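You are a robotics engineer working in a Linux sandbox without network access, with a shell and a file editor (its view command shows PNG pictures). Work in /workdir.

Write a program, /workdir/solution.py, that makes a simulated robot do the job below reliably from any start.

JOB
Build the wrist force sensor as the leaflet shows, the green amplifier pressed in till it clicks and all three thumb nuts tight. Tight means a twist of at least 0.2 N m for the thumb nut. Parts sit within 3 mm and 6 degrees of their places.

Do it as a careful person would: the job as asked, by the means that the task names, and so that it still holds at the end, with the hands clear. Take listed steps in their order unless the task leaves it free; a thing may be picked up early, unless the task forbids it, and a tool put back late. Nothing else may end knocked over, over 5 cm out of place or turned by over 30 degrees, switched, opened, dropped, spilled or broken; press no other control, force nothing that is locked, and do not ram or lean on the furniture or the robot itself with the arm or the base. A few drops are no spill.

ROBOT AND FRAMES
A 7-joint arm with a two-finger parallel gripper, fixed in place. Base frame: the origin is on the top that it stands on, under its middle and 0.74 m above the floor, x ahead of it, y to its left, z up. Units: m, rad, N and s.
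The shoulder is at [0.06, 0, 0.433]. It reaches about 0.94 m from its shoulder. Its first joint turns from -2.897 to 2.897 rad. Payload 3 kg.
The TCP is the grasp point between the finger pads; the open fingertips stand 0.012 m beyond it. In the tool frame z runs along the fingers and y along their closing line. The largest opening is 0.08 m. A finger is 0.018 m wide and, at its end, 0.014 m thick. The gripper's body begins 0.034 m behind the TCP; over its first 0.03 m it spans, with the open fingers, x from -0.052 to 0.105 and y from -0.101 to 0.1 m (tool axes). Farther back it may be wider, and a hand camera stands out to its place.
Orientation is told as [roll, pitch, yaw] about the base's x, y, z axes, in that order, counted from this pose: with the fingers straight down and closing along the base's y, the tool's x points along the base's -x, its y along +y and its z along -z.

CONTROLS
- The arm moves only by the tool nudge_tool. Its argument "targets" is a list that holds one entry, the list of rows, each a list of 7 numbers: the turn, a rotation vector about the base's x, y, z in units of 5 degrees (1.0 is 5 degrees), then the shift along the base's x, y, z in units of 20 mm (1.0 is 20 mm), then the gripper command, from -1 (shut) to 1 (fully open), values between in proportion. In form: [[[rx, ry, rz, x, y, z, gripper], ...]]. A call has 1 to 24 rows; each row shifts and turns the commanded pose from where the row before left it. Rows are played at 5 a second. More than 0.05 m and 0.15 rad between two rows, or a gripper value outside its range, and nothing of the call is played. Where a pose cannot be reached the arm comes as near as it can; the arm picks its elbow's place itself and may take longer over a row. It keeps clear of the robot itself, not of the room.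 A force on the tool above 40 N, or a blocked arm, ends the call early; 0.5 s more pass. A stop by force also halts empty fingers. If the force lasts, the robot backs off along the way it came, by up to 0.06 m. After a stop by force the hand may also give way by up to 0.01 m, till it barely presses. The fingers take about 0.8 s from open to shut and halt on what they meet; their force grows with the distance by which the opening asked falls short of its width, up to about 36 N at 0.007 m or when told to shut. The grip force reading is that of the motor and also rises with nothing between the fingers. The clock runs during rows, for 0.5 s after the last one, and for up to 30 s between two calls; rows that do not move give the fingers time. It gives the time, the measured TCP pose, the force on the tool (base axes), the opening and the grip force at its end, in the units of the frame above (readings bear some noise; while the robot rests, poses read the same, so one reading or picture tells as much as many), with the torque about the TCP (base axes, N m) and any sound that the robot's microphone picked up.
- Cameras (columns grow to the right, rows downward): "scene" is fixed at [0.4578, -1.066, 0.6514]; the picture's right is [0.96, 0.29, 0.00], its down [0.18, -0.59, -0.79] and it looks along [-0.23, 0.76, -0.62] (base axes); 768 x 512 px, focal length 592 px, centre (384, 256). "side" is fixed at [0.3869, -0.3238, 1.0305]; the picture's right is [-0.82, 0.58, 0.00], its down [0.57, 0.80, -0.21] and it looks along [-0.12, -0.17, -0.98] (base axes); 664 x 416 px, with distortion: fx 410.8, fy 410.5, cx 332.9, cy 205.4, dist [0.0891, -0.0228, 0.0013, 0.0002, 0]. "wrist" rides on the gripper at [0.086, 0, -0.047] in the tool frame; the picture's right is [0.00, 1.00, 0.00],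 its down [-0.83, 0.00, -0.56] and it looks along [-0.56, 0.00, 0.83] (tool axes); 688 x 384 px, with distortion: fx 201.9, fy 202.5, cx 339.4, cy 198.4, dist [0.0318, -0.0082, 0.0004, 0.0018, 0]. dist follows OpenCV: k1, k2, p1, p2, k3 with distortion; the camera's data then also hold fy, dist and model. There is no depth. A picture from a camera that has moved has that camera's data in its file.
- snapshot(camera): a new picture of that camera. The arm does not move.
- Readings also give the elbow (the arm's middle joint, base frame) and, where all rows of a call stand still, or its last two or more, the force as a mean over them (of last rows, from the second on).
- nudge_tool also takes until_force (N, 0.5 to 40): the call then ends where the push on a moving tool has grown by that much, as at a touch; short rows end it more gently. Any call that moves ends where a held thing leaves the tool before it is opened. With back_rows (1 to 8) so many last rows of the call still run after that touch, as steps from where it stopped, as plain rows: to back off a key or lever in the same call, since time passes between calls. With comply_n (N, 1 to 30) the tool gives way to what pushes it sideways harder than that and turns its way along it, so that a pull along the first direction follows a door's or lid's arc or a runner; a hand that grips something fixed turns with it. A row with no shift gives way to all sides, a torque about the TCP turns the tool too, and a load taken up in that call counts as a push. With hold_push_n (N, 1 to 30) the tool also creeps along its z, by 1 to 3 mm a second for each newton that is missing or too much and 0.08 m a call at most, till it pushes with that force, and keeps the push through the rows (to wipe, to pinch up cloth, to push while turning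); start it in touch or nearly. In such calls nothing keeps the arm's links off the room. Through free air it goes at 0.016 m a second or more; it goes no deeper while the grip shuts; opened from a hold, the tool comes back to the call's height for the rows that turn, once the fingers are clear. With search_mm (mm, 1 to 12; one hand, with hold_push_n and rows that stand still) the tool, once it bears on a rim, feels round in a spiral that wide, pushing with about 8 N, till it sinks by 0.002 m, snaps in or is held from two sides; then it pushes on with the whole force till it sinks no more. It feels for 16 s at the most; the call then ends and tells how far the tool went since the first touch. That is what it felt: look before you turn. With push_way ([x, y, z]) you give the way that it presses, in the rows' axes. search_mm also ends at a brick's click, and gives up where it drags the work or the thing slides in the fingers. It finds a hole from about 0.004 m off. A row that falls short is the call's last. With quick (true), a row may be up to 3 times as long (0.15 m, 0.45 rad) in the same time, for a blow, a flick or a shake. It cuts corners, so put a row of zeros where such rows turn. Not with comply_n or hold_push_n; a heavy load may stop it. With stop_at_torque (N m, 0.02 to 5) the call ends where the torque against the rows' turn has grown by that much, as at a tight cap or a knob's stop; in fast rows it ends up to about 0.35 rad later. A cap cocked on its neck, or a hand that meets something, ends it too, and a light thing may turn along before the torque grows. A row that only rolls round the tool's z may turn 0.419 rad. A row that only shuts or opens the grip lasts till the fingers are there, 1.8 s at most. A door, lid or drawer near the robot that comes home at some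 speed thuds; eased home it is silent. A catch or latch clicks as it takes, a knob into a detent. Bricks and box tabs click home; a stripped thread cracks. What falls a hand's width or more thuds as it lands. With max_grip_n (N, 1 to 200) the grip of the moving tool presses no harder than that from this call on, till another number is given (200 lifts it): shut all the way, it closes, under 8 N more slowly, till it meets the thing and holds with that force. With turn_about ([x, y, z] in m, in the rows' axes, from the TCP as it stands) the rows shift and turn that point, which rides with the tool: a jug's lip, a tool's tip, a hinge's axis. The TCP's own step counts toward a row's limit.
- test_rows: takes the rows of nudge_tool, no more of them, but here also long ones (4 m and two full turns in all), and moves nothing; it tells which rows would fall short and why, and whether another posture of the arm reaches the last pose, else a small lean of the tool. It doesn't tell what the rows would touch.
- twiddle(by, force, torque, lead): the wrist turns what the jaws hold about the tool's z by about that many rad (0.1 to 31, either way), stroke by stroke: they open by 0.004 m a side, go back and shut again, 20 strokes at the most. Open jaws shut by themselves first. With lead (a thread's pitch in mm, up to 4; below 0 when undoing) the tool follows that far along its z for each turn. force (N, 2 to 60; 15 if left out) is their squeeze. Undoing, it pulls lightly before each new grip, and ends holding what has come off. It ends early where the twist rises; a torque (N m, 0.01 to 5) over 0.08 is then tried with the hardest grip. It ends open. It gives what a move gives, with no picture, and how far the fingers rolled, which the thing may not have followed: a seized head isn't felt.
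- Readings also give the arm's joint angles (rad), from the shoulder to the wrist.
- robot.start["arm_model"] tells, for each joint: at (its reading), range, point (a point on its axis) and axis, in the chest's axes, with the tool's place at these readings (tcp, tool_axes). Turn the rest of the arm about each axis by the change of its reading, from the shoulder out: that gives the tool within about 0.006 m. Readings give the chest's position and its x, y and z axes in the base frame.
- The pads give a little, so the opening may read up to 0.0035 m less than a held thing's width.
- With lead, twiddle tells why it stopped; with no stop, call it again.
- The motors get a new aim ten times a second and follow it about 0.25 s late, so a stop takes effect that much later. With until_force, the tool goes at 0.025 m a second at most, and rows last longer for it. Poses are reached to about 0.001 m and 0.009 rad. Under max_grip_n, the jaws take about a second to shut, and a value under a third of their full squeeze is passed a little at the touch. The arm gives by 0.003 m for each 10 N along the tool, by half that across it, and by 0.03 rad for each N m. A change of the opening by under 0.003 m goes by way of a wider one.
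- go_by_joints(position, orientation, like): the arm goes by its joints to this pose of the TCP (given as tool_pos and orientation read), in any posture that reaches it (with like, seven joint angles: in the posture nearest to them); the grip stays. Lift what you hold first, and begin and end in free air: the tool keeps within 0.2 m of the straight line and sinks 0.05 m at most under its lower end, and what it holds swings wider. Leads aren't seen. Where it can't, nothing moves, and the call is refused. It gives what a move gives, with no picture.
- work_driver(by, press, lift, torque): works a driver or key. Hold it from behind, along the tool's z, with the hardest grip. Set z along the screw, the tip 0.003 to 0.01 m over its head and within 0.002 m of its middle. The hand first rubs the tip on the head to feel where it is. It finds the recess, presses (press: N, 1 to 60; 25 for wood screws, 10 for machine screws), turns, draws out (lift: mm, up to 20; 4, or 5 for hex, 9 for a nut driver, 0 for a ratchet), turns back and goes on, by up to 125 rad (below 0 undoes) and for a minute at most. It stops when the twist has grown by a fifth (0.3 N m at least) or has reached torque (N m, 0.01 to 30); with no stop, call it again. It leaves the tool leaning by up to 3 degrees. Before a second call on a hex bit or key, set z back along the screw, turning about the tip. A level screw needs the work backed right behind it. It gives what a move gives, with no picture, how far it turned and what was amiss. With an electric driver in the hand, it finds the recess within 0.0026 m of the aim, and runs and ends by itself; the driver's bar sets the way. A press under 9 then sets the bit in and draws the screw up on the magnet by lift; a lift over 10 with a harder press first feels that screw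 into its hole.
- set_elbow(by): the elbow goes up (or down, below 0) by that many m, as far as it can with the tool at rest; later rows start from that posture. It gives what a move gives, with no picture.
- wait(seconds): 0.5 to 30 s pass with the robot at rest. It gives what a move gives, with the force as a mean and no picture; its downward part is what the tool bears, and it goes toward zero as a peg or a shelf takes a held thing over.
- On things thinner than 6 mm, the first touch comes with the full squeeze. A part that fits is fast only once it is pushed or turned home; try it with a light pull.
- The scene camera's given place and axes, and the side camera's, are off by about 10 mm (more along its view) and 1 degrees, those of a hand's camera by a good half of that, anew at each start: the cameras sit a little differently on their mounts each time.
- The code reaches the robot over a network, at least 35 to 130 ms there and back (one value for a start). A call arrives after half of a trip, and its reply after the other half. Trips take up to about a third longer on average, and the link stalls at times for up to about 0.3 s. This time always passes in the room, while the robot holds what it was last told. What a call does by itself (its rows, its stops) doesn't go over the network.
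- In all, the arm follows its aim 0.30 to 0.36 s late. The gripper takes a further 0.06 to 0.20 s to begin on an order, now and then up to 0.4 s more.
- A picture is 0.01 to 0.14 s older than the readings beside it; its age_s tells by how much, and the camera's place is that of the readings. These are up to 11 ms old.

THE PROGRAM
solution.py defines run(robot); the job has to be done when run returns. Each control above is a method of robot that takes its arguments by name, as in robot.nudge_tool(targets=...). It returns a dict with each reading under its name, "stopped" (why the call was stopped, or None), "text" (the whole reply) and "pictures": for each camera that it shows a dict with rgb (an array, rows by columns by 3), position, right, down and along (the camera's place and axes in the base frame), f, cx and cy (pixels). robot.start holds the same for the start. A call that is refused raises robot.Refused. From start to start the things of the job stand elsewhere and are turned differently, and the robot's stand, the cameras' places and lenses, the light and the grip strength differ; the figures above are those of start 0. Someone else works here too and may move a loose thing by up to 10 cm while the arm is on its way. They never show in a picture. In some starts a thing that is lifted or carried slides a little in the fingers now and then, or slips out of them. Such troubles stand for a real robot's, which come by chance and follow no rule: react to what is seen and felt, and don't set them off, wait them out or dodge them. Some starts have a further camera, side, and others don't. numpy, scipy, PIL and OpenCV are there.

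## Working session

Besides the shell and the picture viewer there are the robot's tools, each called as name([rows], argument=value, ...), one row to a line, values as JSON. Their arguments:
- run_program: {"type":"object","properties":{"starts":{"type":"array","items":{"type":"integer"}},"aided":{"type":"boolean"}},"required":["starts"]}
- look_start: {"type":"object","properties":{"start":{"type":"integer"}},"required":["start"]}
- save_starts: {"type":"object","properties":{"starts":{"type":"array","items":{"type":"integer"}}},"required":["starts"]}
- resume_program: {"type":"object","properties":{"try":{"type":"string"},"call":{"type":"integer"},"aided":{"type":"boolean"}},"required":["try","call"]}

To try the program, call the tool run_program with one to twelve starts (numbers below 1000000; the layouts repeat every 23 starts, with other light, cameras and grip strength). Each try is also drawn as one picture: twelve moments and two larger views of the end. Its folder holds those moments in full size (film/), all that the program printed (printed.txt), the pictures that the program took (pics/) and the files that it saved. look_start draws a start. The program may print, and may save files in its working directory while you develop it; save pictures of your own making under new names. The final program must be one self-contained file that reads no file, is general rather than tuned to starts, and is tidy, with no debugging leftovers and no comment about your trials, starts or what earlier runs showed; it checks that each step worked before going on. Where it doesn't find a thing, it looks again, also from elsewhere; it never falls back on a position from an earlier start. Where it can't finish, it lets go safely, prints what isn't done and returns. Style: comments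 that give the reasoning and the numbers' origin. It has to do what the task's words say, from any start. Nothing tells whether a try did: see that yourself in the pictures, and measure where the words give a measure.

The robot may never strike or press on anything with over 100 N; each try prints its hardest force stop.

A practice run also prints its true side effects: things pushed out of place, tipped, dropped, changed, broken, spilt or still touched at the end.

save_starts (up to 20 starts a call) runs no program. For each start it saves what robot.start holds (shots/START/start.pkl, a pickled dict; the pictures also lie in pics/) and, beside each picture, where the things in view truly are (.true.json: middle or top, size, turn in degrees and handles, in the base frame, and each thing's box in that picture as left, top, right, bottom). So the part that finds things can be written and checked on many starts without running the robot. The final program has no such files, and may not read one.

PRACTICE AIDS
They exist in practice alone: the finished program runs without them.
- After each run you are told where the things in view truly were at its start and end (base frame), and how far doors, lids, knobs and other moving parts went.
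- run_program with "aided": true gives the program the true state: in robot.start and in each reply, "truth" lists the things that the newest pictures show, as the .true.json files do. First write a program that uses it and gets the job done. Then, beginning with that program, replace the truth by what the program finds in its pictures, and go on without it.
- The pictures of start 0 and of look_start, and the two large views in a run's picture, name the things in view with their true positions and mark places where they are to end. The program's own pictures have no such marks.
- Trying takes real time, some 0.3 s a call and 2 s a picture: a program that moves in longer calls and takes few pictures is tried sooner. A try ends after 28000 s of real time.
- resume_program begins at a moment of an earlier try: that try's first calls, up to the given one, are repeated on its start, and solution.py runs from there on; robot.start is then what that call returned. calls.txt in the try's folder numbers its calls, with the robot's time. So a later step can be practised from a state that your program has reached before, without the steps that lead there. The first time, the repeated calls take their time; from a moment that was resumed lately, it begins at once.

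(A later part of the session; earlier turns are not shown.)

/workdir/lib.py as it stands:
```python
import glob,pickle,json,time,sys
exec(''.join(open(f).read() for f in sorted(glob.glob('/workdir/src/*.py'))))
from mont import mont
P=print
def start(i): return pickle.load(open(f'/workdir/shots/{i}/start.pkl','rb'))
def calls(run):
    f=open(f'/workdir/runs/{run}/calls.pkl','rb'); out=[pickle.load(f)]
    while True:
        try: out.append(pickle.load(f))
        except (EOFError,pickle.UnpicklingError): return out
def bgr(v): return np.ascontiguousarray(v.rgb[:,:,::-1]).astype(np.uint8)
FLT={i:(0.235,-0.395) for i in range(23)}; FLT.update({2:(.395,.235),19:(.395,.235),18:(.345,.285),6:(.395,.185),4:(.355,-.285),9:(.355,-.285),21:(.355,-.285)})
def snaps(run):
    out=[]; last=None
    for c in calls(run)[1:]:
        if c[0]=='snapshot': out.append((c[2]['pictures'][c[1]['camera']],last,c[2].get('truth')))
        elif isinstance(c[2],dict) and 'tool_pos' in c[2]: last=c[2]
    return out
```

```bash
cd /workdir; ls; wc -l src/*.py dev.py lib.py; cat mk.sh; cat src/10_head.py src/15_parts.py src/20_arm.py
```

```text
__pycache__
base.py
cal.pkl
dev.py
geo.py
kin.py
lib.py
mk.sh
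mont.py
pics
probe_lib.py
run_probe.py
runs
shots
show.py
solution.py
src
start0
t1.py
t10.py
t11.py
t12.py
t2.py
t3.py
t4.py
t5.py
t6.py
t7.py
t8.py
t9.py
v
x.pkl
   36 src/10_head.py
   47 src/15_parts.py
  243 src/20_arm.py
   94 src/30_view.py
  104 src/35_fit.py
  110 src/40_find.py
  122 src/50_bench.py
   68 src/60_plan.py
  184 src/70_build.py
   24 dev.py
   18 lib.py
 1050 total
cd /workdir; cat src/*.py dev.py > solution.py; python -m pyflakes solution.py 2>/dev/null; python -m py_compile solution.py
"""Builds the wrist force sensor in the leaflet's order."""
from dataclasses import dataclass

import cv2
import numpy as np
from scipy.optimize import least_squares
from scipy.spatial.transform import Rotation

MM = 0.001
DEG = np.pi / 180
UP = np.array([0.0, 0.0, 1.0])


class Trouble(Exception):
    """A step did not work; the text says what is amiss."""


class Dropped(Exception):
    """The part has left the fingers."""


def wrap(angle, period=2 * np.pi):
    return (angle + period / 2) % period - period / 2


def heading(angle):
    return np.array([np.cos(angle), np.sin(angle)])


def point(xy, z):
    return np.array([xy[0], xy[1], z])


def apart(a, b):
    """Distance in plan."""
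    return float(np.hypot(a[0] - b[0], a[1] - b[1]))


# ---------------------------------------------------------------- the kit

# Sizes as measured in close pictures and with the fingers; heights count from the bench.
RIM_R, RIM_Z = 66 * MM, 15.5 * MM            # the flange's metal rim
DISC_R, DISC_Z = 55 * MM, 21.7 * MM          # the black disc on it
SOCKET_HALF, SOCKET_Z = 13 * MM, 26 * MM     # middle line of the cream socket's frame
STUD_CIRCLE, STUD_R, STUD_Z = 42 * MM, 4 * MM, 78 * MM
POCKET_CIRCLE, POCKET_R = 38 * MM, 13 * MM   # the pockets lie midway between the studs
THIRDS = np.arange(3) * 120 * DEG


@dataclass(frozen=True)
class Kind:
    name: str
    count: int
    radius: float    # of the body
    height: float    # of the body, without a pin or boss
    width: float     # where the fingers take it
    grip: float      # height of the fingertips over its foot
    entry: float     # height of its foot where it meets its place in the sensor
    seat: float      # height of its foot in the finished sensor


# In the leaflet's order. Each grip is as low as it can be with the hand's body, which begins 46 mm
# behind the fingertips, still above the studs when the part is seated. So a cell goes by its pin.
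AMPLIFIER = Kind("amplifier", 1, *np.array([12.5, 16, 21, 8.5, 26, 22]) * MM)
CELL = Kind("load cell", 3, *np.array([12.7, 16, 8, 18, 22, 16]) * MM)
CAP = Kind("load cap", 3, *np.array([8.5, 11.5, 18, 3, 41, 34]) * MM)
RING = Kind("housing ring", 1, *np.array([60.3, 30, 4.3, 20, 22, 16]) * MM)
PLATE = Kind("tool plate", 1, *np.array([60.8, 7, 29.4, 10, 78, 46]) * MM)
BUSH = Kind("preload bush", 3, *np.array([9.8, 14.7, 20, 4, 78, 53]) * MM)
NUT = Kind("thumb nut", 3, *np.array([12.4, 16, 26, 4, 78, 68]) * MM)
KINDS = (AMPLIFIER, CELL, CAP, RING, PLATE, BUSH, NUT)
RING_WALL = 58.1 * MM              # radius of the middle of the ring's wall
BOSS_Z, PIN_Z = 21 * MM, 25 * MM   # the tops of the plate's boss and of a cell's pin
BORE_R = 4.8 * MM                  # the holes in the plate and the bushes


@dataclass(eq=False)
class Part:
    """A loose part as last seen. The detail is how large it showed, in pixels to the metre."""
    kind: Kind
    xy: np.ndarray
    detail: float = 0.0
    yaw: float = 0.0


# ---------------------------------------------------------------- the arm

FINGERS_DOWN = np.diag([-1.0, 1.0, -1.0])   # the tool's axes at orientation zero
SHOULDER = np.array([0.06, 0.0])
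TIP = 12 * MM        # the fingertips stand this far beyond the TCP
TRAVEL_Z = 0.135     # TCP height at which a held part clears the studs and the robot's stand
HOVER_Z = 0.095      # TCP height at which the empty fingers just clear the studs
GATE = 0.35          # from this radius on, every posture reaches and the hand can spin freely


def attitude(yaw, lean=0.0):
    """Tool axes with a level closing line. A lean above zero raises the camera."""
    return Rotation.from_euler("yz", [lean, yaw]).as_matrix() @ FINGERS_DOWN


def yaw_and_lean(axes):
    yaw = np.arctan2(-axes[0, 1], axes[1, 1])
    return yaw, np.arctan2(-axes[:2, 2] @ heading(yaw), -axes[2, 2])


def polar(p):
    return apart(p, SHOULDER), np.arctan2(p[1] - SHOULDER[1], p[0] - SHOULDER[0])


def gate(p):
    """The nearest place over p, or outward of it, from which the arm may travel."""
    radius, bearing = polar(p)
    return point(SHOULDER + max(radius, GATE) * heading(bearing), max(p[2], TRAVEL_Z))


def rolled(joints):
    return abs(joints[4]) > 1.2


def over(p, joints):
    """Where the arm arrives for p. With the forearm rolled, it can come straight down anywhere."""
    return point(p, TRAVEL_Z) if rolled(joints) else gate(p)


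class Kinematics:
    """The arm's model, used to choose postures that stay off the joints' ends."""

    def __init__(self, start):
        model = start["arm_model"]
        chest = np.array(start["chest position"])
        self.home = np.array(model["at"])
        self.low, self.high = np.array(model["range"]).T
        self.points = np.array(model["point"]) + chest
        self.axes = np.array(model["axis"]) / np.linalg.norm(model["axis"], axis=1)[:, None]
        self.tcp = np.array(model["tcp"]) + chest
        self.tool = np.array(model["tool_axes"]).T

    def forward(self, joints):
        """TCP, tool axes and Jacobian."""
        turns = Rotation.from_rotvec(self.axes * (joints - self.home)[:, None]).as_matrix()
        rot, shift = np.eye(3), np.zeros(3)
        axes, points = [], []
        for turn, axis, p in zip(turns, self.axes, self.points):
            axes.append(rot @ axis)
            points.append(rot @ p + shift)
            shift = shift + rot @ (p - turn @ p)
            rot = rot @ turn
        tcp = rot @ self.tcp + shift
        return tcp, rot @ self.tool, np.r_[np.cross(axes, tcp - points).T, np.transpose(axes)]

    def solve(self, p, axes, seed):
        """Joints near seed for this pose, or None. The fifth joint keeps closest to its seed."""
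        weight = np.array([1, 1, 1, 0.2, 0.2, 0.2])
        pull = np.diag([1, 0.2, 2, 0.2, 6, 0.2, 0.2]) * 2e-6
        joints = np.clip(seed, self.low, self.high)
        for _ in range(40):
            at, now, jacobian = self.forward(joints)
            error = weight * np.r_[p - at, Rotation.from_matrix(axes @ now.T).as_rotvec()]
            jacobian = jacobian * weight[:, None]
            step = np.linalg.solve(jacobian.T @ jacobian + pull + 0.02 * (error @ error) * np.eye(7),
                                   jacobian.T @ error + pull @ (seed - joints))
            joints = np.clip(joints + step / max(1, np.abs(step).max() / 0.3), self.low, self.high)
            if np.abs(step).max() < 1e-3:
                break
        return joints if np.linalg.norm(error) < 2 * MM else None

    def margin(self, joints):
        return min((joints - self.low).min(), (self.high - joints).min())

    def seed(self, p, axes):
        """Roughly the plain posture: elbow up, and the wrist on the shoulder's side of the hand."""
        bearing = polar(p)[1]
        middle = (self.low[6] + self.high[6]) / 2
        return np.array([bearing, 0.4, 0, 2.5, 0, 0.2, middle + wrap(bearing - yaw_and_lean(axes)[0] - middle)])

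    def posture(self, places, axes):
        """Joints over the first of these places, from which they can all be reached, or None.

        The plain posture cannot come nearer than about 0.29 m. There the forearm is rolled to put
        the wrist outside, to that side for which the last joint can make up.
        """
        plain = self.seed(places[0], axes)
        roll = 2.3 * np.sign(plain[6] - (self.low[6] + self.high[6]) / 2)
        for seed in (plain, plain + roll * np.array([0, 0, 0, 0, 1, 0, -1])):
            chain = [seed]
            for p in (over(places[0], seed), *places):
                joints = self.solve(p, axes, chain[-1])
                if joints is None or self.margin(joints) < 0.08 or abs(joints[4] - seed[4]) > 0.7:
                    break
                chain.append(joints)
            else:
                return chain[1]
        return None

    def unrolled(self, joints):
        """The plain posture at the gate outside this rolled one, with the hand turned much the same."""
        at, axes, _ = self.forward(joints)
        seed = self.seed(at, axes)
        seed[6] = np.clip(joints[6] + joints[4], self.low[6] + 0.2, self.high[6] - 0.2)
        return self.solve(gate(at), attitude(seed[0] - seed[6], yaw_and_lean(axes)[1]), seed)

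    def legs(self, first, last):
        """Cuts a level move into short legs, since a long one by the joints strays from its way."""
        start, goal = self.forward(first)[0], self.forward(last)[0]
        (r0, b0), (r1, b1) = polar(start), polar(goal)
        count = int(np.ceil(max(0.1, abs(r1 - r0) / 0.18, abs(last[4] - first[4]) / 1.0)))
        for share in np.arange(1, count) / count:
            seed = first + share * (last - first)
            via = point(SHOULDER + (r0 + share * (r1 - r0)) * heading(b0 + share * (b1 - b0)), goal[2])
            joints = self.solve(via, self.forward(seed)[1], seed)
            yield seed if joints is None or np.abs(joints - seed).max() > 0.6 else joints
        yield last


class Arm:
    """Keeps the commanded pose (aim), as the rows of a nudge count from it."""

    def __init__(self, robot):
        self.robot = robot
        self.kinematics = Kinematics(robot.start)
        self.reading = robot.start
        self.aim, self.aim_axes = self.at, self.axes
        self.jaw = 1.0
        self.heard = ""

    @property
    def at(self):
        return np.array(self.reading["tool_pos"])

    @property
    def axes(self):
        return Rotation.from_euler("xyz", self.reading["orientation"]).as_matrix() @ FINGERS_DOWN

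    @property
    def joints(self):
        return np.array(self.reading["joint angles"])

    @property
    def width(self):
        return self.reading["gripper_width"]

    @property
    def force(self):
        return np.array(self.reading.get("mean force", self.reading["ft_force"]))

    @property
    def load(self):
        return np.linalg.norm(self.force)

    def call(self, control, **arguments):
        self.reading = getattr(self.robot, control)(**arguments)
        self.heard += "".join(line for line in self.reading["text"].splitlines() if "heard" in line)
        if self.reading["stopped"]:
            self.aim, self.aim_axes = self.at, self.axes
            if "left the tool" in self.reading["text"]:
                raise Dropped
        return self.reading

    def rows(self, p, axes, step):
        shift = p - self.aim
        turn = Rotation.from_matrix(axes @ self.aim_axes.T).as_rotvec()
        count = int(max(1, np.ceil(np.linalg.norm(shift) / step), np.ceil(np.linalg.norm(turn) / 0.12)))
        return [[*(turn / count / (5 * DEG)).tolist(), *(shift / count / 0.02).tolist(), self.jaw]] * count

    def move(self, p, axes=None, step=0.025, still=0, **options):
        """Goes straight to the pose, step metres a row. Tells whether it got there unhindered."""
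        axes = self.aim_axes if axes is None else axes
        start, start_axes, p = self.aim, self.aim_axes, np.array(p, float)
        if np.allclose(p, start, atol=5e-5) and np.allclose(axes, start_axes, atol=5e-4):
            return True
        rows = self.rows(p, axes, step) + [[0.0] * 6 + [self.jaw]] * still
        for first in range(0, len(rows), 24):
            reply = self.call("nudge_tool", targets=[rows[first:first + 24]], **options)
            if reply["stopped"] or "out of reach" in reply["text"]:
                self.aim, self.aim_axes = self.at, self.axes
                if "on the row's line" in reply["text"] and np.allclose(axes, start_axes):
                    way = (p - start) / max(np.linalg.norm(p - start), 1e-9)
                    self.aim, self.aim_axes = start + way * ((self.at - start) @ way), axes
                return False
        self.aim, self.aim_axes = p, axes
        return True

    def shift(self, by, **options):
        return self.move(self.aim + by, **options)

    def settle(self, p):
        """The joints stick, and leave the tool up to 1 mm off its aim: aim off until it is there."""
        for _ in range(4):
            error = p - self.at
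            if np.hypot(*error[:2]) < 0.45 * MM:
                break
            if not self.shift(0.6 * point(error, 0).clip(-2 * MM, 2 * MM), still=1) or self.load > 5:
                break

    def set_jaw(self, opening, **options):
        self.jaw = float(np.clip(opening / 0.04 - 1, -1, 1))
        self.call("nudge_tool", targets=[[[0.0] * 6 + [self.jaw]] * 2], **options)

    def swing(self, joints):
        """Goes by the joints to this posture, keeping its height."""
        if joints is None:
            return False
        for leg in self.kinematics.legs(self.joints, joints):
            p, axes, _ = self.kinematics.forward(leg)
            orientation = Rotation.from_matrix(axes @ FINGERS_DOWN).as_euler("xyz")
            try:
                self.call("go_by_joints", position=p.tolist(), orientation=orientation.tolist(), like=leg.tolist())
            except self.robot.Refused:
                return False
            if self.reading["stopped"]:
                return False
            self.aim, self.aim_axes = p, axes
        return True

    def withdraw(self, z):
        """Rises, and goes out to the gate in the plain posture."""
        if rolled(self.joints):
            if not (self.move(point(self.aim, TRAVEL_Z)) and self.swing(self.kinematics.unrolled(self.joints))):
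                return False
        return self.move(point(self.aim, max(self.aim[2], HOVER_Z))) and self.move(point(gate(self.aim), z))

    def travel(self, p, axes, joints):
        """Goes round the robot's foot to a pose in free air, by way of the posture chosen for it."""
        return (self.withdraw(over(p, joints)[2])
                and (not rolled(joints) or self.swing(self.kinematics.unrolled(joints)))
                and self.swing(joints) and self.move(p, axes))
```

```bash
cd /workdir; cat src/30_view.py src/35_fit.py
```

```text
# ---------------------------------------------------------------- pictures

class View:
    """A picture and its camera. The mount is that camera's error: a shift and a rotation vector."""

    def __init__(self, picture, mount=(0.0,) * 6, fingertip=None):
        self.fingertip = fingertip
        self.rgb = np.asarray(picture["rgb"])[..., :3].astype(np.float32)
        self.given_place = np.array(picture["position"], float)
        axes = np.transpose([picture["right"], picture["down"], picture["along"]])
        self.given_axes = Rotation.from_matrix(axes).as_matrix()
        self.focal = np.array([picture["f"], picture.get("fy", picture["f"])])
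        self.middle = np.array([picture["cx"], picture["cy"]])
        self.distortion = np.array(picture.get("dist", [0.0] * 5), float)
        self.set_mount(mount)
        # The root evens out the grain and the contrast of edges between dark and bright things.
        self.even = cv2.GaussianBlur(np.sqrt(self.rgb * 255), (0, 0), 0.6)
        red, green, blue = cv2.split(np.log(cv2.GaussianBlur(self.rgb, (0, 0), 0.9) + 4))
        # Ratios of the channels do not change with light and shade. Counted from the bench's own
        # colour, the commonest mild green, they do not change with the camera's cast either.
        colour = np.dstack([green - (red + blue) / 2, red - blue, (red + green + blue) / 3])
        mild = colour[(abs(colour[..., 0] - 0.19) < 0.08) & (colour[..., 1] > -0.2)]
        colour -= np.median(mild, axis=0) if len(mild) > 100 else (0.17, 0.1, 4.5)
        self.green, self.warm, self.bright = cv2.split(colour)
        self.bench = (abs(self.green) < 0.075) & (self.warm > -0.14) & (self.warm < 0.2)

    @property
    def finger_row(self):
        """The hand's camera sees the hand itself from this row down."""
        return self.project(self.fingertip)[1]

    def set_mount(self, mount):
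        self.place = self.given_place + self.given_axes @ mount[:3]
        self.axes = self.given_axes @ Rotation.from_rotvec(mount[3:]).as_matrix()

    def project(self, points):
        """Pixels of these points; those behind the camera or far to its side land off the picture."""
        local = (points - self.place) @ self.axes
        x, y = np.moveaxis(local[..., :2] / np.maximum(local[..., 2:], 1e-4), -1, 0).clip(-2.3, 2.3)
        k1, k2, p1, p2, _ = self.distortion
        square = np.minimum(x * x + y * y, 5)
        gain = 1 + k1 * square + k2 * square ** 2
        return np.stack([x * gain + 2 * p1 * x * y + p2 * (square + 2 * x * x),
                         y * gain + 2 * p2 * x * y + p1 * (square + 2 * y * y)], -1) * self.focal + self.middle

    def ground(self, pixel, z):
        """Where the ray through a pixel meets the level z, or None."""
        plain = (np.array([[pixel]], float) - self.middle) / self.focal
        ray = self.axes @ np.r_[cv2.undistortPoints(plain, np.eye(3), self.distortion).ravel(), 1]
        return (self.place + ray * (z - self.place[2]) / ray[2])[:2] if ray[2] < -0.2 else None

    def inside(self, pixels):
        return np.all((pixels > 2) & (pixels < np.array(self.rgb.shape[1::-1]) - 3), axis=-1)

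    def sample(self, layer, points):
        """A layer's values at these points, zero outside the picture."""
        return read_pixels(layer, self.project(points))


def read_pixels(layer, pixels):
    grid = pixels.reshape(-1, pixels.shape[-2], 2).astype(np.float32)
    values = cv2.remap(layer.astype(np.float32, copy=False), grid, None, cv2.INTER_LINEAR)
    return values.reshape(pixels.shape[:-1] + layer.shape[2:])


def level_grid(centre, half, cell, z):
    steps = np.arange(-half, half + cell / 2, cell)
    x, y = np.meshgrid(steps + centre[0], steps + centre[1])
    return np.dstack([x, y, np.full_like(x, z)])


def flange_guesses(view, centre=SHOULDER, half=0.76):
    """The likeliest places of the flange: a dark, colourless disc with a pale middle on the bench."""
    cell = 4 * MM
    grid = level_grid(centre, half, cell, DISC_Z)

    def mean(layer, inner, outer):
        radius = np.linalg.norm(level_grid((0, 0), np.ceil(outer / cell) * cell, cell, 0), axis=2)
        kernel = (radius >= inner) & (radius <= outer)
        return cv2.filter2D(view.sample(layer, grid), -1, kernel / kernel.sum())

    grey = (view.green < -0.07) & (abs(view.warm) < 0.35)
    pale_middle = mean(view.bright, 0.009, 0.016) - mean(view.bright, 0.02, 0.028)
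    dark = mean(view.bright, 0.078, 0.1) - mean(view.bright, 0.02, 0.05)
    score = (np.minimum(mean(grey, 0, 0.06), mean(view.bench, 0.078, 0.1))
             + 0.5 * pale_middle.clip(-0.5, 0.5) + 0.5 * dark.clip(-0.5, 0.3))
    guesses = []
    while len(guesses) < 3 and score.max() > 0.55:
        best = grid.reshape(-1, 3)[score.argmax()]
        guesses.append((float(score.max()), best[:2]))
        score[np.linalg.norm(grid - best, axis=2) < 0.09] = 0
    return guesses


# An outline is a table of points on level edges: x, y, z, the outward direction, and the kind of edge.
ANY, BRIGHT_OUTSIDE, DARK_OUTSIDE, LINE = 0, 1, -1, 2


def circle(centre, radius, z, kind=ANY, angles=np.arange(0, 360, 10) * DEG):
    return np.column_stack(np.broadcast_arrays(centre[0] + radius * np.cos(angles),
                                               centre[1] + radius * np.sin(angles), z, angles, kind))


def far_arc(view, centre, radius, z, kind=ANY):
    """The side of a top edge that is seen against the background."""
    away = np.arctan2(centre[1] - view.given_place[1], centre[0] - view.given_place[0])
    return circle(centre, radius, z, kind, away + np.linspace(-100, 100, 26) * DEG)


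def square(centre, half, z, yaw, kind=ANY):
    sides = np.repeat(yaw + np.arange(4) * 90 * DEG, 7)
    along = np.tile(np.linspace(-0.7, 0.7, 7), 4) * half
    outline = circle(centre, half, z, kind, sides)
    outline[:, :2] += (along * heading(sides + 90 * DEG)).T
    return outline


def find_edges(view, outline, reach):
    """Looks reach pixels to either side of each point. Gives the edge's pixels, normals, and which count."""
    pixels = view.project(outline[:, :3])
    along = view.project(outline[:, :3] + np.c_[heading(outline[:, 3] + 90 * DEG).T, 0 * outline[:, 3]] * 1e-4)
    along = (along - pixels) / np.maximum(np.linalg.norm(along - pixels, axis=1), 1e-9)[:, None]
    normals = along[:, ::-1] * (-1, 1)
    steps = np.arange(-reach - 2, reach + 2.1, 0.5)
    lines = pixels[:, None] + steps[:, None] * normals[:, None]
    profile = np.mean([read_pixels(view.even, lines + k * along[:, None]) for k in (-1, 0, 1)], axis=0)
    rise = profile[:, 5:-1] - profile[:, 1:-5]
    ridge = (2 * profile[:, 3:-3] - profile[:, :-6] - profile[:, 6:]).mean(2)
    kind = outline[:, 4:]
    score = np.select([kind == ANY, kind == LINE], [np.sqrt((rise ** 2).mean(2)), ridge], kind * rise.mean(2))
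    best = score.argmax(1).clip(1, score.shape[1] - 2)
    before, peak, after = (score[np.arange(len(best)), best + k] for k in (-1, 0, 1))
    offset = steps[3:-3][best] + 0.25 * (before - after) / np.minimum(before - 2 * peak + after, -1e-6)
    good = (peak > 5) & (peak >= np.maximum(before, after)) & view.inside(pixels)   # the grain is about 2
    return pixels + offset[:, None] * normals, normals, good


def fit(views, shape, guess, spread, reaches):
    """Fits shape(values, view), an outline, to the edges in the views, searching ever more narrowly.

    spread is how far each value may be off its guess. Gives the values, and the share of the
    outline that lies on an edge.
    """
    values, spread = np.array(guess, float), np.array(spread, float)
    for reach in reaches:
        edges = [find_edges(view, shape(values, view), reach) for view in views]

        def misses(trial):
            outlines = (shape(trial, view)[:, :3] for view in views)
            return np.concatenate([((view.project(outline) - pixels) * normals).sum(1)[good]
                                   for view, outline, (pixels, normals, good) in zip(views, outlines, edges)]
                                  + [0.2 * (trial - guess) / spread])

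        values = least_squares(misses, values, loss="cauchy", f_scale=reach / 6, x_scale=spread, max_nfev=10).x
    on_edge = (abs(misses(values)[:-len(values)]) < 0.8).sum()
    return values, on_edge / max(1, sum(view.inside(edge[0]).sum() for view, edge in zip(views, edges)))


def calibrate(views, guess):
    """Measures the flange and the error of the hand camera's mount together, from views all round.

    Gives the flange's centre, the direction of the stud that the socket faces, and the mount.
    """
    spots = [flange_guesses(view, guess, 0.14) for view in views]
    sights = [(view, view.project(point(spot[0][1], DISC_Z))) for view, spot in zip(views, spots) if spot]
    if len(sights) < 3:
        raise Trouble("the flange is not to be seen")
    spread = np.r_[[6 * MM] * 3, [DEG] * 3, 0.1, 0.1]   # the mount's error as the robot's data give it

    def rough(values):
        for view in views:
            view.set_mount(values[:6])
        return np.concatenate([view.project(point(values[6:], DISC_Z)) - pixel for view, pixel in sights]
                              + [2 * values[:6] / spread[:6]])

    start = least_squares(rough, np.r_[np.zeros(6), guess], loss="cauchy", f_scale=3, x_scale=spread).x
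    centre = start[6:]

    def paleness(yaw):
        """The socket's frame repeats every 90 degrees and the pockets every 120: one yaw suits both."""
        pockets = [circle(centre + POCKET_CIRCLE * heading(yaw + turn + 60 * DEG), 7 * MM, DISC_Z - 3 * MM)
                   for turn in THIRDS]
        return sum(view.sample(view.bright, outline[:, :3]).mean() for view in views
                   for outline in (square(centre, SOCKET_HALF, SOCKET_Z, yaw), np.concatenate(pockets)))

    def shape(values, view):
        view.set_mount(values[:6])
        return np.concatenate([square(values[6:8], SOCKET_HALF, SOCKET_Z, values[8], LINE),
                               far_arc(view, values[6:8], DISC_R, DISC_Z, BRIGHT_OUTSIDE),
                               far_arc(view, values[6:8], RIM_R, RIM_Z)])

    yaw = max(np.arange(0, 360, 3) * DEG, key=paleness)
    values, share = fit(views, shape, np.r_[start, yaw], np.r_[spread, 1], (5, 3, 2, 2))
    if share < 0.5:
        raise Trouble("the flange is not to be seen")
    return values[6:8], values[8], values[:6]
```

```bash
cd /workdir; cat src/40_find.py src/50_bench.py
```

```text
# ---------------------------------------------------------------- finding the parts

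def silhouette(view, xy, *rings):
    """The picture's outline of a round thing, given as (radius, z) rings."""
    edges = np.concatenate([circle(xy, *ring)[::2, :3] for ring in rings])
    return cv2.convexHull(view.project(edges).astype(np.float32))


def top_face(kind, xy):
    """Points on a part's top that show its colour."""
    return circle(xy, {RING: RING_WALL, PLATE: 28 * MM}.get(kind, 0.7 * kind.radius), kind.height)[:, :3]


def centroid(polygon):
    moments = cv2.moments(polygon)
    return np.array([moments["m10"], moments["m01"]]) / max(moments["m00"], 1e-9)


def colour_masks(view):
    """The pixels of each colour of part. The limits lie midway between that colour and the bench's."""
    black = (view.bright < -1.0) & (view.green < 0.05) | (view.bright < -0.5) & (view.green < -0.06)
    return {(AMPLIFIER,): (view.green > 0.17) & (view.warm < 0.1),
            (CELL, PLATE): (view.green < -0.07) & ((view.bright > -0.5) | (view.warm > 0.3)),
            (CAP, BUSH): (view.warm > 0.6) & (view.green > -0.15),
            (RING,): view.warm < -0.5,
            (NUT,): black & (abs(view.warm) < 0.25)}


def match_blob(view, mask, blob, kind):
    """The part of this kind whose silhouette the blob is, or None."""
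    rings = [(kind.radius, 0), (kind.radius, kind.height)]
    if kind is CELL:   # its foot is lost in the shade, and its pin stands out
        rings = [(kind.radius, 7 * MM), rings[1], (2.5 * MM, PIN_Z)]
    pixel = centroid(blob)
    xy = seen = view.ground(pixel, kind.height / 2)
    for _ in range(2):   # perspective shifts a large silhouette's centroid off its middle
        if xy is None or polar(xy)[0] > 0.9:
            return None
        shape = silhouette(view, xy, *rings)
        back = view.ground(centroid(shape), kind.height / 2)
        xy = None if back is None else xy + seen - back
    common = cv2.intersectConvexConvex(shape, blob)[0]
    if xy is None or common < 0.65 * (cv2.contourArea(shape) + cv2.contourArea(blob) - common):
        return None
    rim = shape[:, 0] - pixel
    size = np.linalg.norm(rim, axis=1, keepdims=True)
    top = top_face(kind, xy)
    # Pictures on the leaflet have the same colours, but no bench round them.
    if read_pixels(view.bench, pixel + rim * (1.2 + 3 / size)).mean() < 0.55 or view.sample(mask, top).mean() < 0.8:
        return None
    if kind in (CAP, BUSH):   # both are yellow, but only a bush has a dark hole on top
        hole = view.sample(view.bright, circle(xy, 2 * MM, kind.height)[:, :3]).min()
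        if (hole < np.median(view.sample(view.bright, top)) - 0.45) != (kind is BUSH):
            return None
    return Part(kind, xy, size.min() / kind.radius)


def find_parts(view, hidden):
    """The loose parts that stand wholly in view, outside the hidden pixels."""
    parts = []
    border = cv2.dilate(hidden.astype(np.uint8), np.ones((3, 3)))
    for kinds, mask in colour_masks(view).items():
        mask = cv2.morphologyEx((mask & ~hidden).astype(np.uint8), cv2.MORPH_CLOSE, np.ones((3, 3)))
        for contour in cv2.findContours(mask, cv2.RETR_LIST, cv2.CHAIN_APPROX_NONE)[0]:
            whole = view.inside(contour[:, 0]).all() and not border[contour[:, 0, 1], contour[:, 0, 0]].any()
            if whole and cv2.contourArea(contour, oriented=True) < -8:
                corners = contour + np.array([[-0.4, 0], [0.4, 0], [0, -0.4], [0, 0.4]])   # pixels have a width
                blob = cv2.convexHull(corners.reshape(-1, 2).astype(np.float32))
                parts += filter(None, (match_blob(view, mask.astype(np.float32), blob, kind) for kind in kinds))
    return parts


def outline_of(kind, view, xy, yaw, swell, foot=0.0):
    """The edges that show well in any light. Blur makes a thing look larger or smaller by the swell."""
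    top = foot + kind.height
    if kind is AMPLIFIER:   # its top, and the chip on it
        return np.concatenate([square(xy, 9.9 * MM + swell, top, yaw), square(xy, 4.6 * MM, top, yaw, BRIGHT_OUTSIDE)])
    if kind is CELL:
        return circle(xy, kind.radius + swell, top)
    outline = [far_arc(view, xy, kind.radius + swell, top)]
    if kind is BUSH:
        outline.append(circle(xy, BORE_R, top, BRIGHT_OUTSIDE)[::2])
    if kind is RING:
        inner = far_arc(view, xy, 2 * RING_WALL - kind.radius - swell, top)
        outline.append(circle(xy, 2 * RING_WALL - kind.radius - swell, top, ANY, inner[:, 3] + np.pi))
    if kind is PLATE:
        outline += [circle(xy + STUD_CIRCLE * heading(yaw + turn), BORE_R, top, BRIGHT_OUTSIDE)[::3] for turn in THIRDS]
        outline.append(circle(xy, 3.7 * MM, foot + BOSS_Z, BRIGHT_OUTSIDE)[::3])
    return np.concatenate(outline)


def measure(view, part):
    """Sets the part's place and yaw from its edges in a close view. Tells whether it is there."""
    kind, xy = part.kind, part.xy

    def likeness(yaw):
        if kind is AMPLIFIER:   # a square reaches farthest at its corners
            return view.sample(view.green, circle(xy, 11.5 * MM, kind.height, ANY, yaw + np.arange(45, 360, 90) * DEG)[:, :3]).sum()
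        holes = [circle(xy + STUD_CIRCLE * heading(yaw + turn), 3 * MM, kind.height) for turn in THIRDS]
        return -view.sample(view.bright, np.concatenate(holes)[:, :3]).sum()

    yaw = max(np.arange(0, 120, 2) * DEG, key=likeness) if kind in (AMPLIFIER, PLATE) else 0.0
    values, share = fit([view], lambda v, view: outline_of(kind, view, v[:2], v[2], v[3]),
                        [*xy, yaw, 0], [5 * MM, 5 * MM, 0.3, 0.3 * MM], (5, 3, 2))
    if share < 0.55:
        return False
    part.xy, part.yaw = values[:2], values[2]
    return True


# ---------------------------------------------------------------- what stands where

STAND = np.array([[-0.2, -0.135, 0.07], [0.147, 0.2, 0.1]])   # corners of the plate that carries the robot
KEEP_OFF = 15 * MM     # the arm's controller holds the gripper's body this far from that plate
MAP_CELL, MAP_HALF = 8 * MM, 0.64


def block(*corners):
    """Points about 8 mm apart on the edges of a hand's piece, from its (x, y, z) corners in mm."""
    return np.concatenate([np.linspace(a, b, int(np.linalg.norm(np.subtract(a, b)) / 8) + 2)
                           for a, b in zip(corners, corners[1:] + corners[:1])]) * MM


def slab(x0, x1, half, z):
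    return block((x0, -half, z), (x1, -half, z), (x1, half, z), (x0, half, z))


# The hand in the tool's axes, from the robot's data and from pictures of it.
HAND_BODY = np.concatenate([slab(-15, 15, 101, -34), slab(-5, 5, 101, -34), slab(-19, 19, 101, -50),
                            slab(-25, 25, 101, -72), slab(-30, 30, 101, -92), slab(-52, -34, 17, -43),
                            slab(-52, -34, 17, -64), slab(-52, -34, 17, -85), slab(-55, 55, 60, -130)])
HAND_CAMERA = np.concatenate([block((72, y, -47), (90, y, -37), (105, y, -55), (85, y, -75), (40, y, -100))
                              for y in (-14, 0, 14)])


def finger_points(opening):
    """The fingers are 14 mm thick at their ends and 26 mm at the hand."""
    gap = opening / MM / 2
    finger = np.concatenate([block((-9, gap, z), (9, gap, z), (9, gap + thick, z), (-9, gap + thick, z))
                             for z, thick in ((12, 14), (2, 15), (-10, 19), (-22, 24))])
    return np.concatenate([finger, finger * (1, -1, 1)])


def stand_distance(points):
    return np.linalg.norm(np.maximum(np.maximum(STAND[0] - points, points - STAND[1]), 0), axis=1)


def tubes(kind, xy, foot=0.0):
    """A part as upright tubes: place, inner radius, outer radius, top."""
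    outer = 15.6 * MM if kind is AMPLIFIER else kind.radius   # to the corners of its foot
    body = [(xy, 2 * RING_WALL - outer if kind is RING else 0, outer, foot + kind.height)]
    if kind in (CELL, PLATE):
        body.append((xy, 0, kind.width / 2, foot + (PIN_Z if kind is CELL else BOSS_Z)))
    return body


class Bench:
    """The flange, the loose parts, and a map of how high anything else on the bench may be."""

    def __init__(self, centre, yaw):
        self.centre, self.yaw = centre, yaw
        self.parts = []
        # Upright tubes (place, inner radius, outer radius, top) for the sensor as far as it is built.
        self.built = [(centre, 0, RIM_R, SOCKET_Z)] + [(self.stud(i), 0, STUD_R, STUD_Z) for i in range(3)]
        self.grid = level_grid(centre, MAP_HALF, MAP_CELL, 0)
        self.dark = np.zeros(self.grid.shape[:2], bool)
        self.heights = np.full(self.grid.shape[:2], 0.3, np.float32)
        self.bare = self.clutter = None

    def stud(self, index):
        return self.centre + STUD_CIRCLE * heading(self.yaw + THIRDS[index])

    def pocket(self, index):
        return self.centre + POCKET_CIRCLE * heading(self.yaw + THIRDS[index] + 60 * DEG)

    def hidden(self, view):
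        """The pixels of the hand, and those of the sensor as it will be when it is built."""
        hidden = np.zeros(view.bench.shape, np.uint8)
        hidden[int(view.finger_row):] = 1
        shape = silhouette(view, self.centre, (RIM_R, 0), (RIM_R, RIM_Z), (DISC_R, NUT.seat + NUT.height))
        return cv2.fillConvexPoly(hidden, shape.astype(np.int32), 1) > 0

    def notice(self, view):
        """Brings the list of parts up to date with this view. Gives the parts that it shows."""
        hidden = self.hidden(view)
        seen = find_parts(view, hidden)
        bare = cv2.erode((view.bench & ~hidden).astype(np.uint8), np.ones((3, 3)))
        self.parts = [part for part in self.parts if view.sample(bare, top_face(part.kind, part.xy)).mean() < 0.8]
        for new in seen:
            # No two parts stand within 20 mm of each other, and some kinds come only once.
            same = [old for old in self.parts if apart(old.xy, new.xy) < 0.02 and old.kind is not RING is not new.kind
                    or old.kind is new.kind and old.kind.count == 1]
            if all(new.detail > 0.8 * old.detail or apart(old.xy, new.xy) > 0.02 for old in same):
                self.parts = [part for part in self.parts if part not in same] + [new]
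        return seen

    def map_clutter(self, views):
        """Wherever a ray runs on to the bare bench, nothing stands as high as that ray."""
        for view in views:
            shown = np.arange(len(view.bench))[:, None] < view.finger_row
            self.dark |= view.sample(((view.warm < -0.12) | (view.bright < -0.6)) & shown, self.grid) > 0.5
            for z in (0.0, 0.03, 0.05, 0.07, 0.1, 0.14, 0.2):
                self.heights[(view.sample(view.bench & shown, self.grid + z * UP) > 0.9) & (self.heights > z)] = z
        # The kit's own parts, and what they hide, are accounted for one by one.
        for xy, radius in [(self.centre, RIM_R)] + [(part.xy, part.kind.radius) for part in self.parts]:
            self.heights[np.linalg.norm(self.grid[..., :2] - xy, axis=2) < max(radius + 10 * MM, 35 * MM)] = 0
        self.bare = cv2.morphologyEx((self.heights == 0).astype(np.uint8), cv2.MORPH_OPEN, np.ones((5, 5)))
        top = max(cv2.findContours(self.bare, cv2.RETR_EXTERNAL, cv2.CHAIN_APPROX_SIMPLE)[0], key=cv2.contourArea)
        top = cv2.erode(cv2.fillConvexPoly(np.zeros_like(self.bare), cv2.convexHull(top), 1), np.ones((3, 3)))
        clutter = np.where(self.dark & (top == 0), 0, self.heights)   # beyond the bench's edge, dark is the floor
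        clutter = cv2.morphologyEx(clutter, cv2.MORPH_OPEN, np.ones((3, 3)))
        self.clutter = cv2.GaussianBlur(cv2.dilate(clutter, np.ones((3, 3))), (0, 0), 1)

    def on_map(self, layer, points):
        return read_pixels(layer, (points[..., :2] - self.grid[0, 0, :2]) / MAP_CELL)

    def intrusion(self, points):
        """The share of these points that lie where something unknown may stand."""
        return np.clip((self.on_map(self.clutter, points) - points[:, 2]) / 0.02, 0, 1).mean()

    def clearance(self, points, skip=None):
        """The least distance from these points to the sensor and to the loose parts."""
        least = 1.0
        for xy, inner, outer, top in self.built + [tube for part in self.parts if part is not skip
                                                   for tube in tubes(part.kind, part.xy)]:
            if apart(xy, points[0]) < 0.3:
                radius = np.hypot(*(points[:, :2] - xy).T)
                aside = np.maximum(radius - outer, inner - radius)
                least = min(least, np.hypot(aside.clip(0), (points[:, 2] - top).clip(0)).min())
        return least
```

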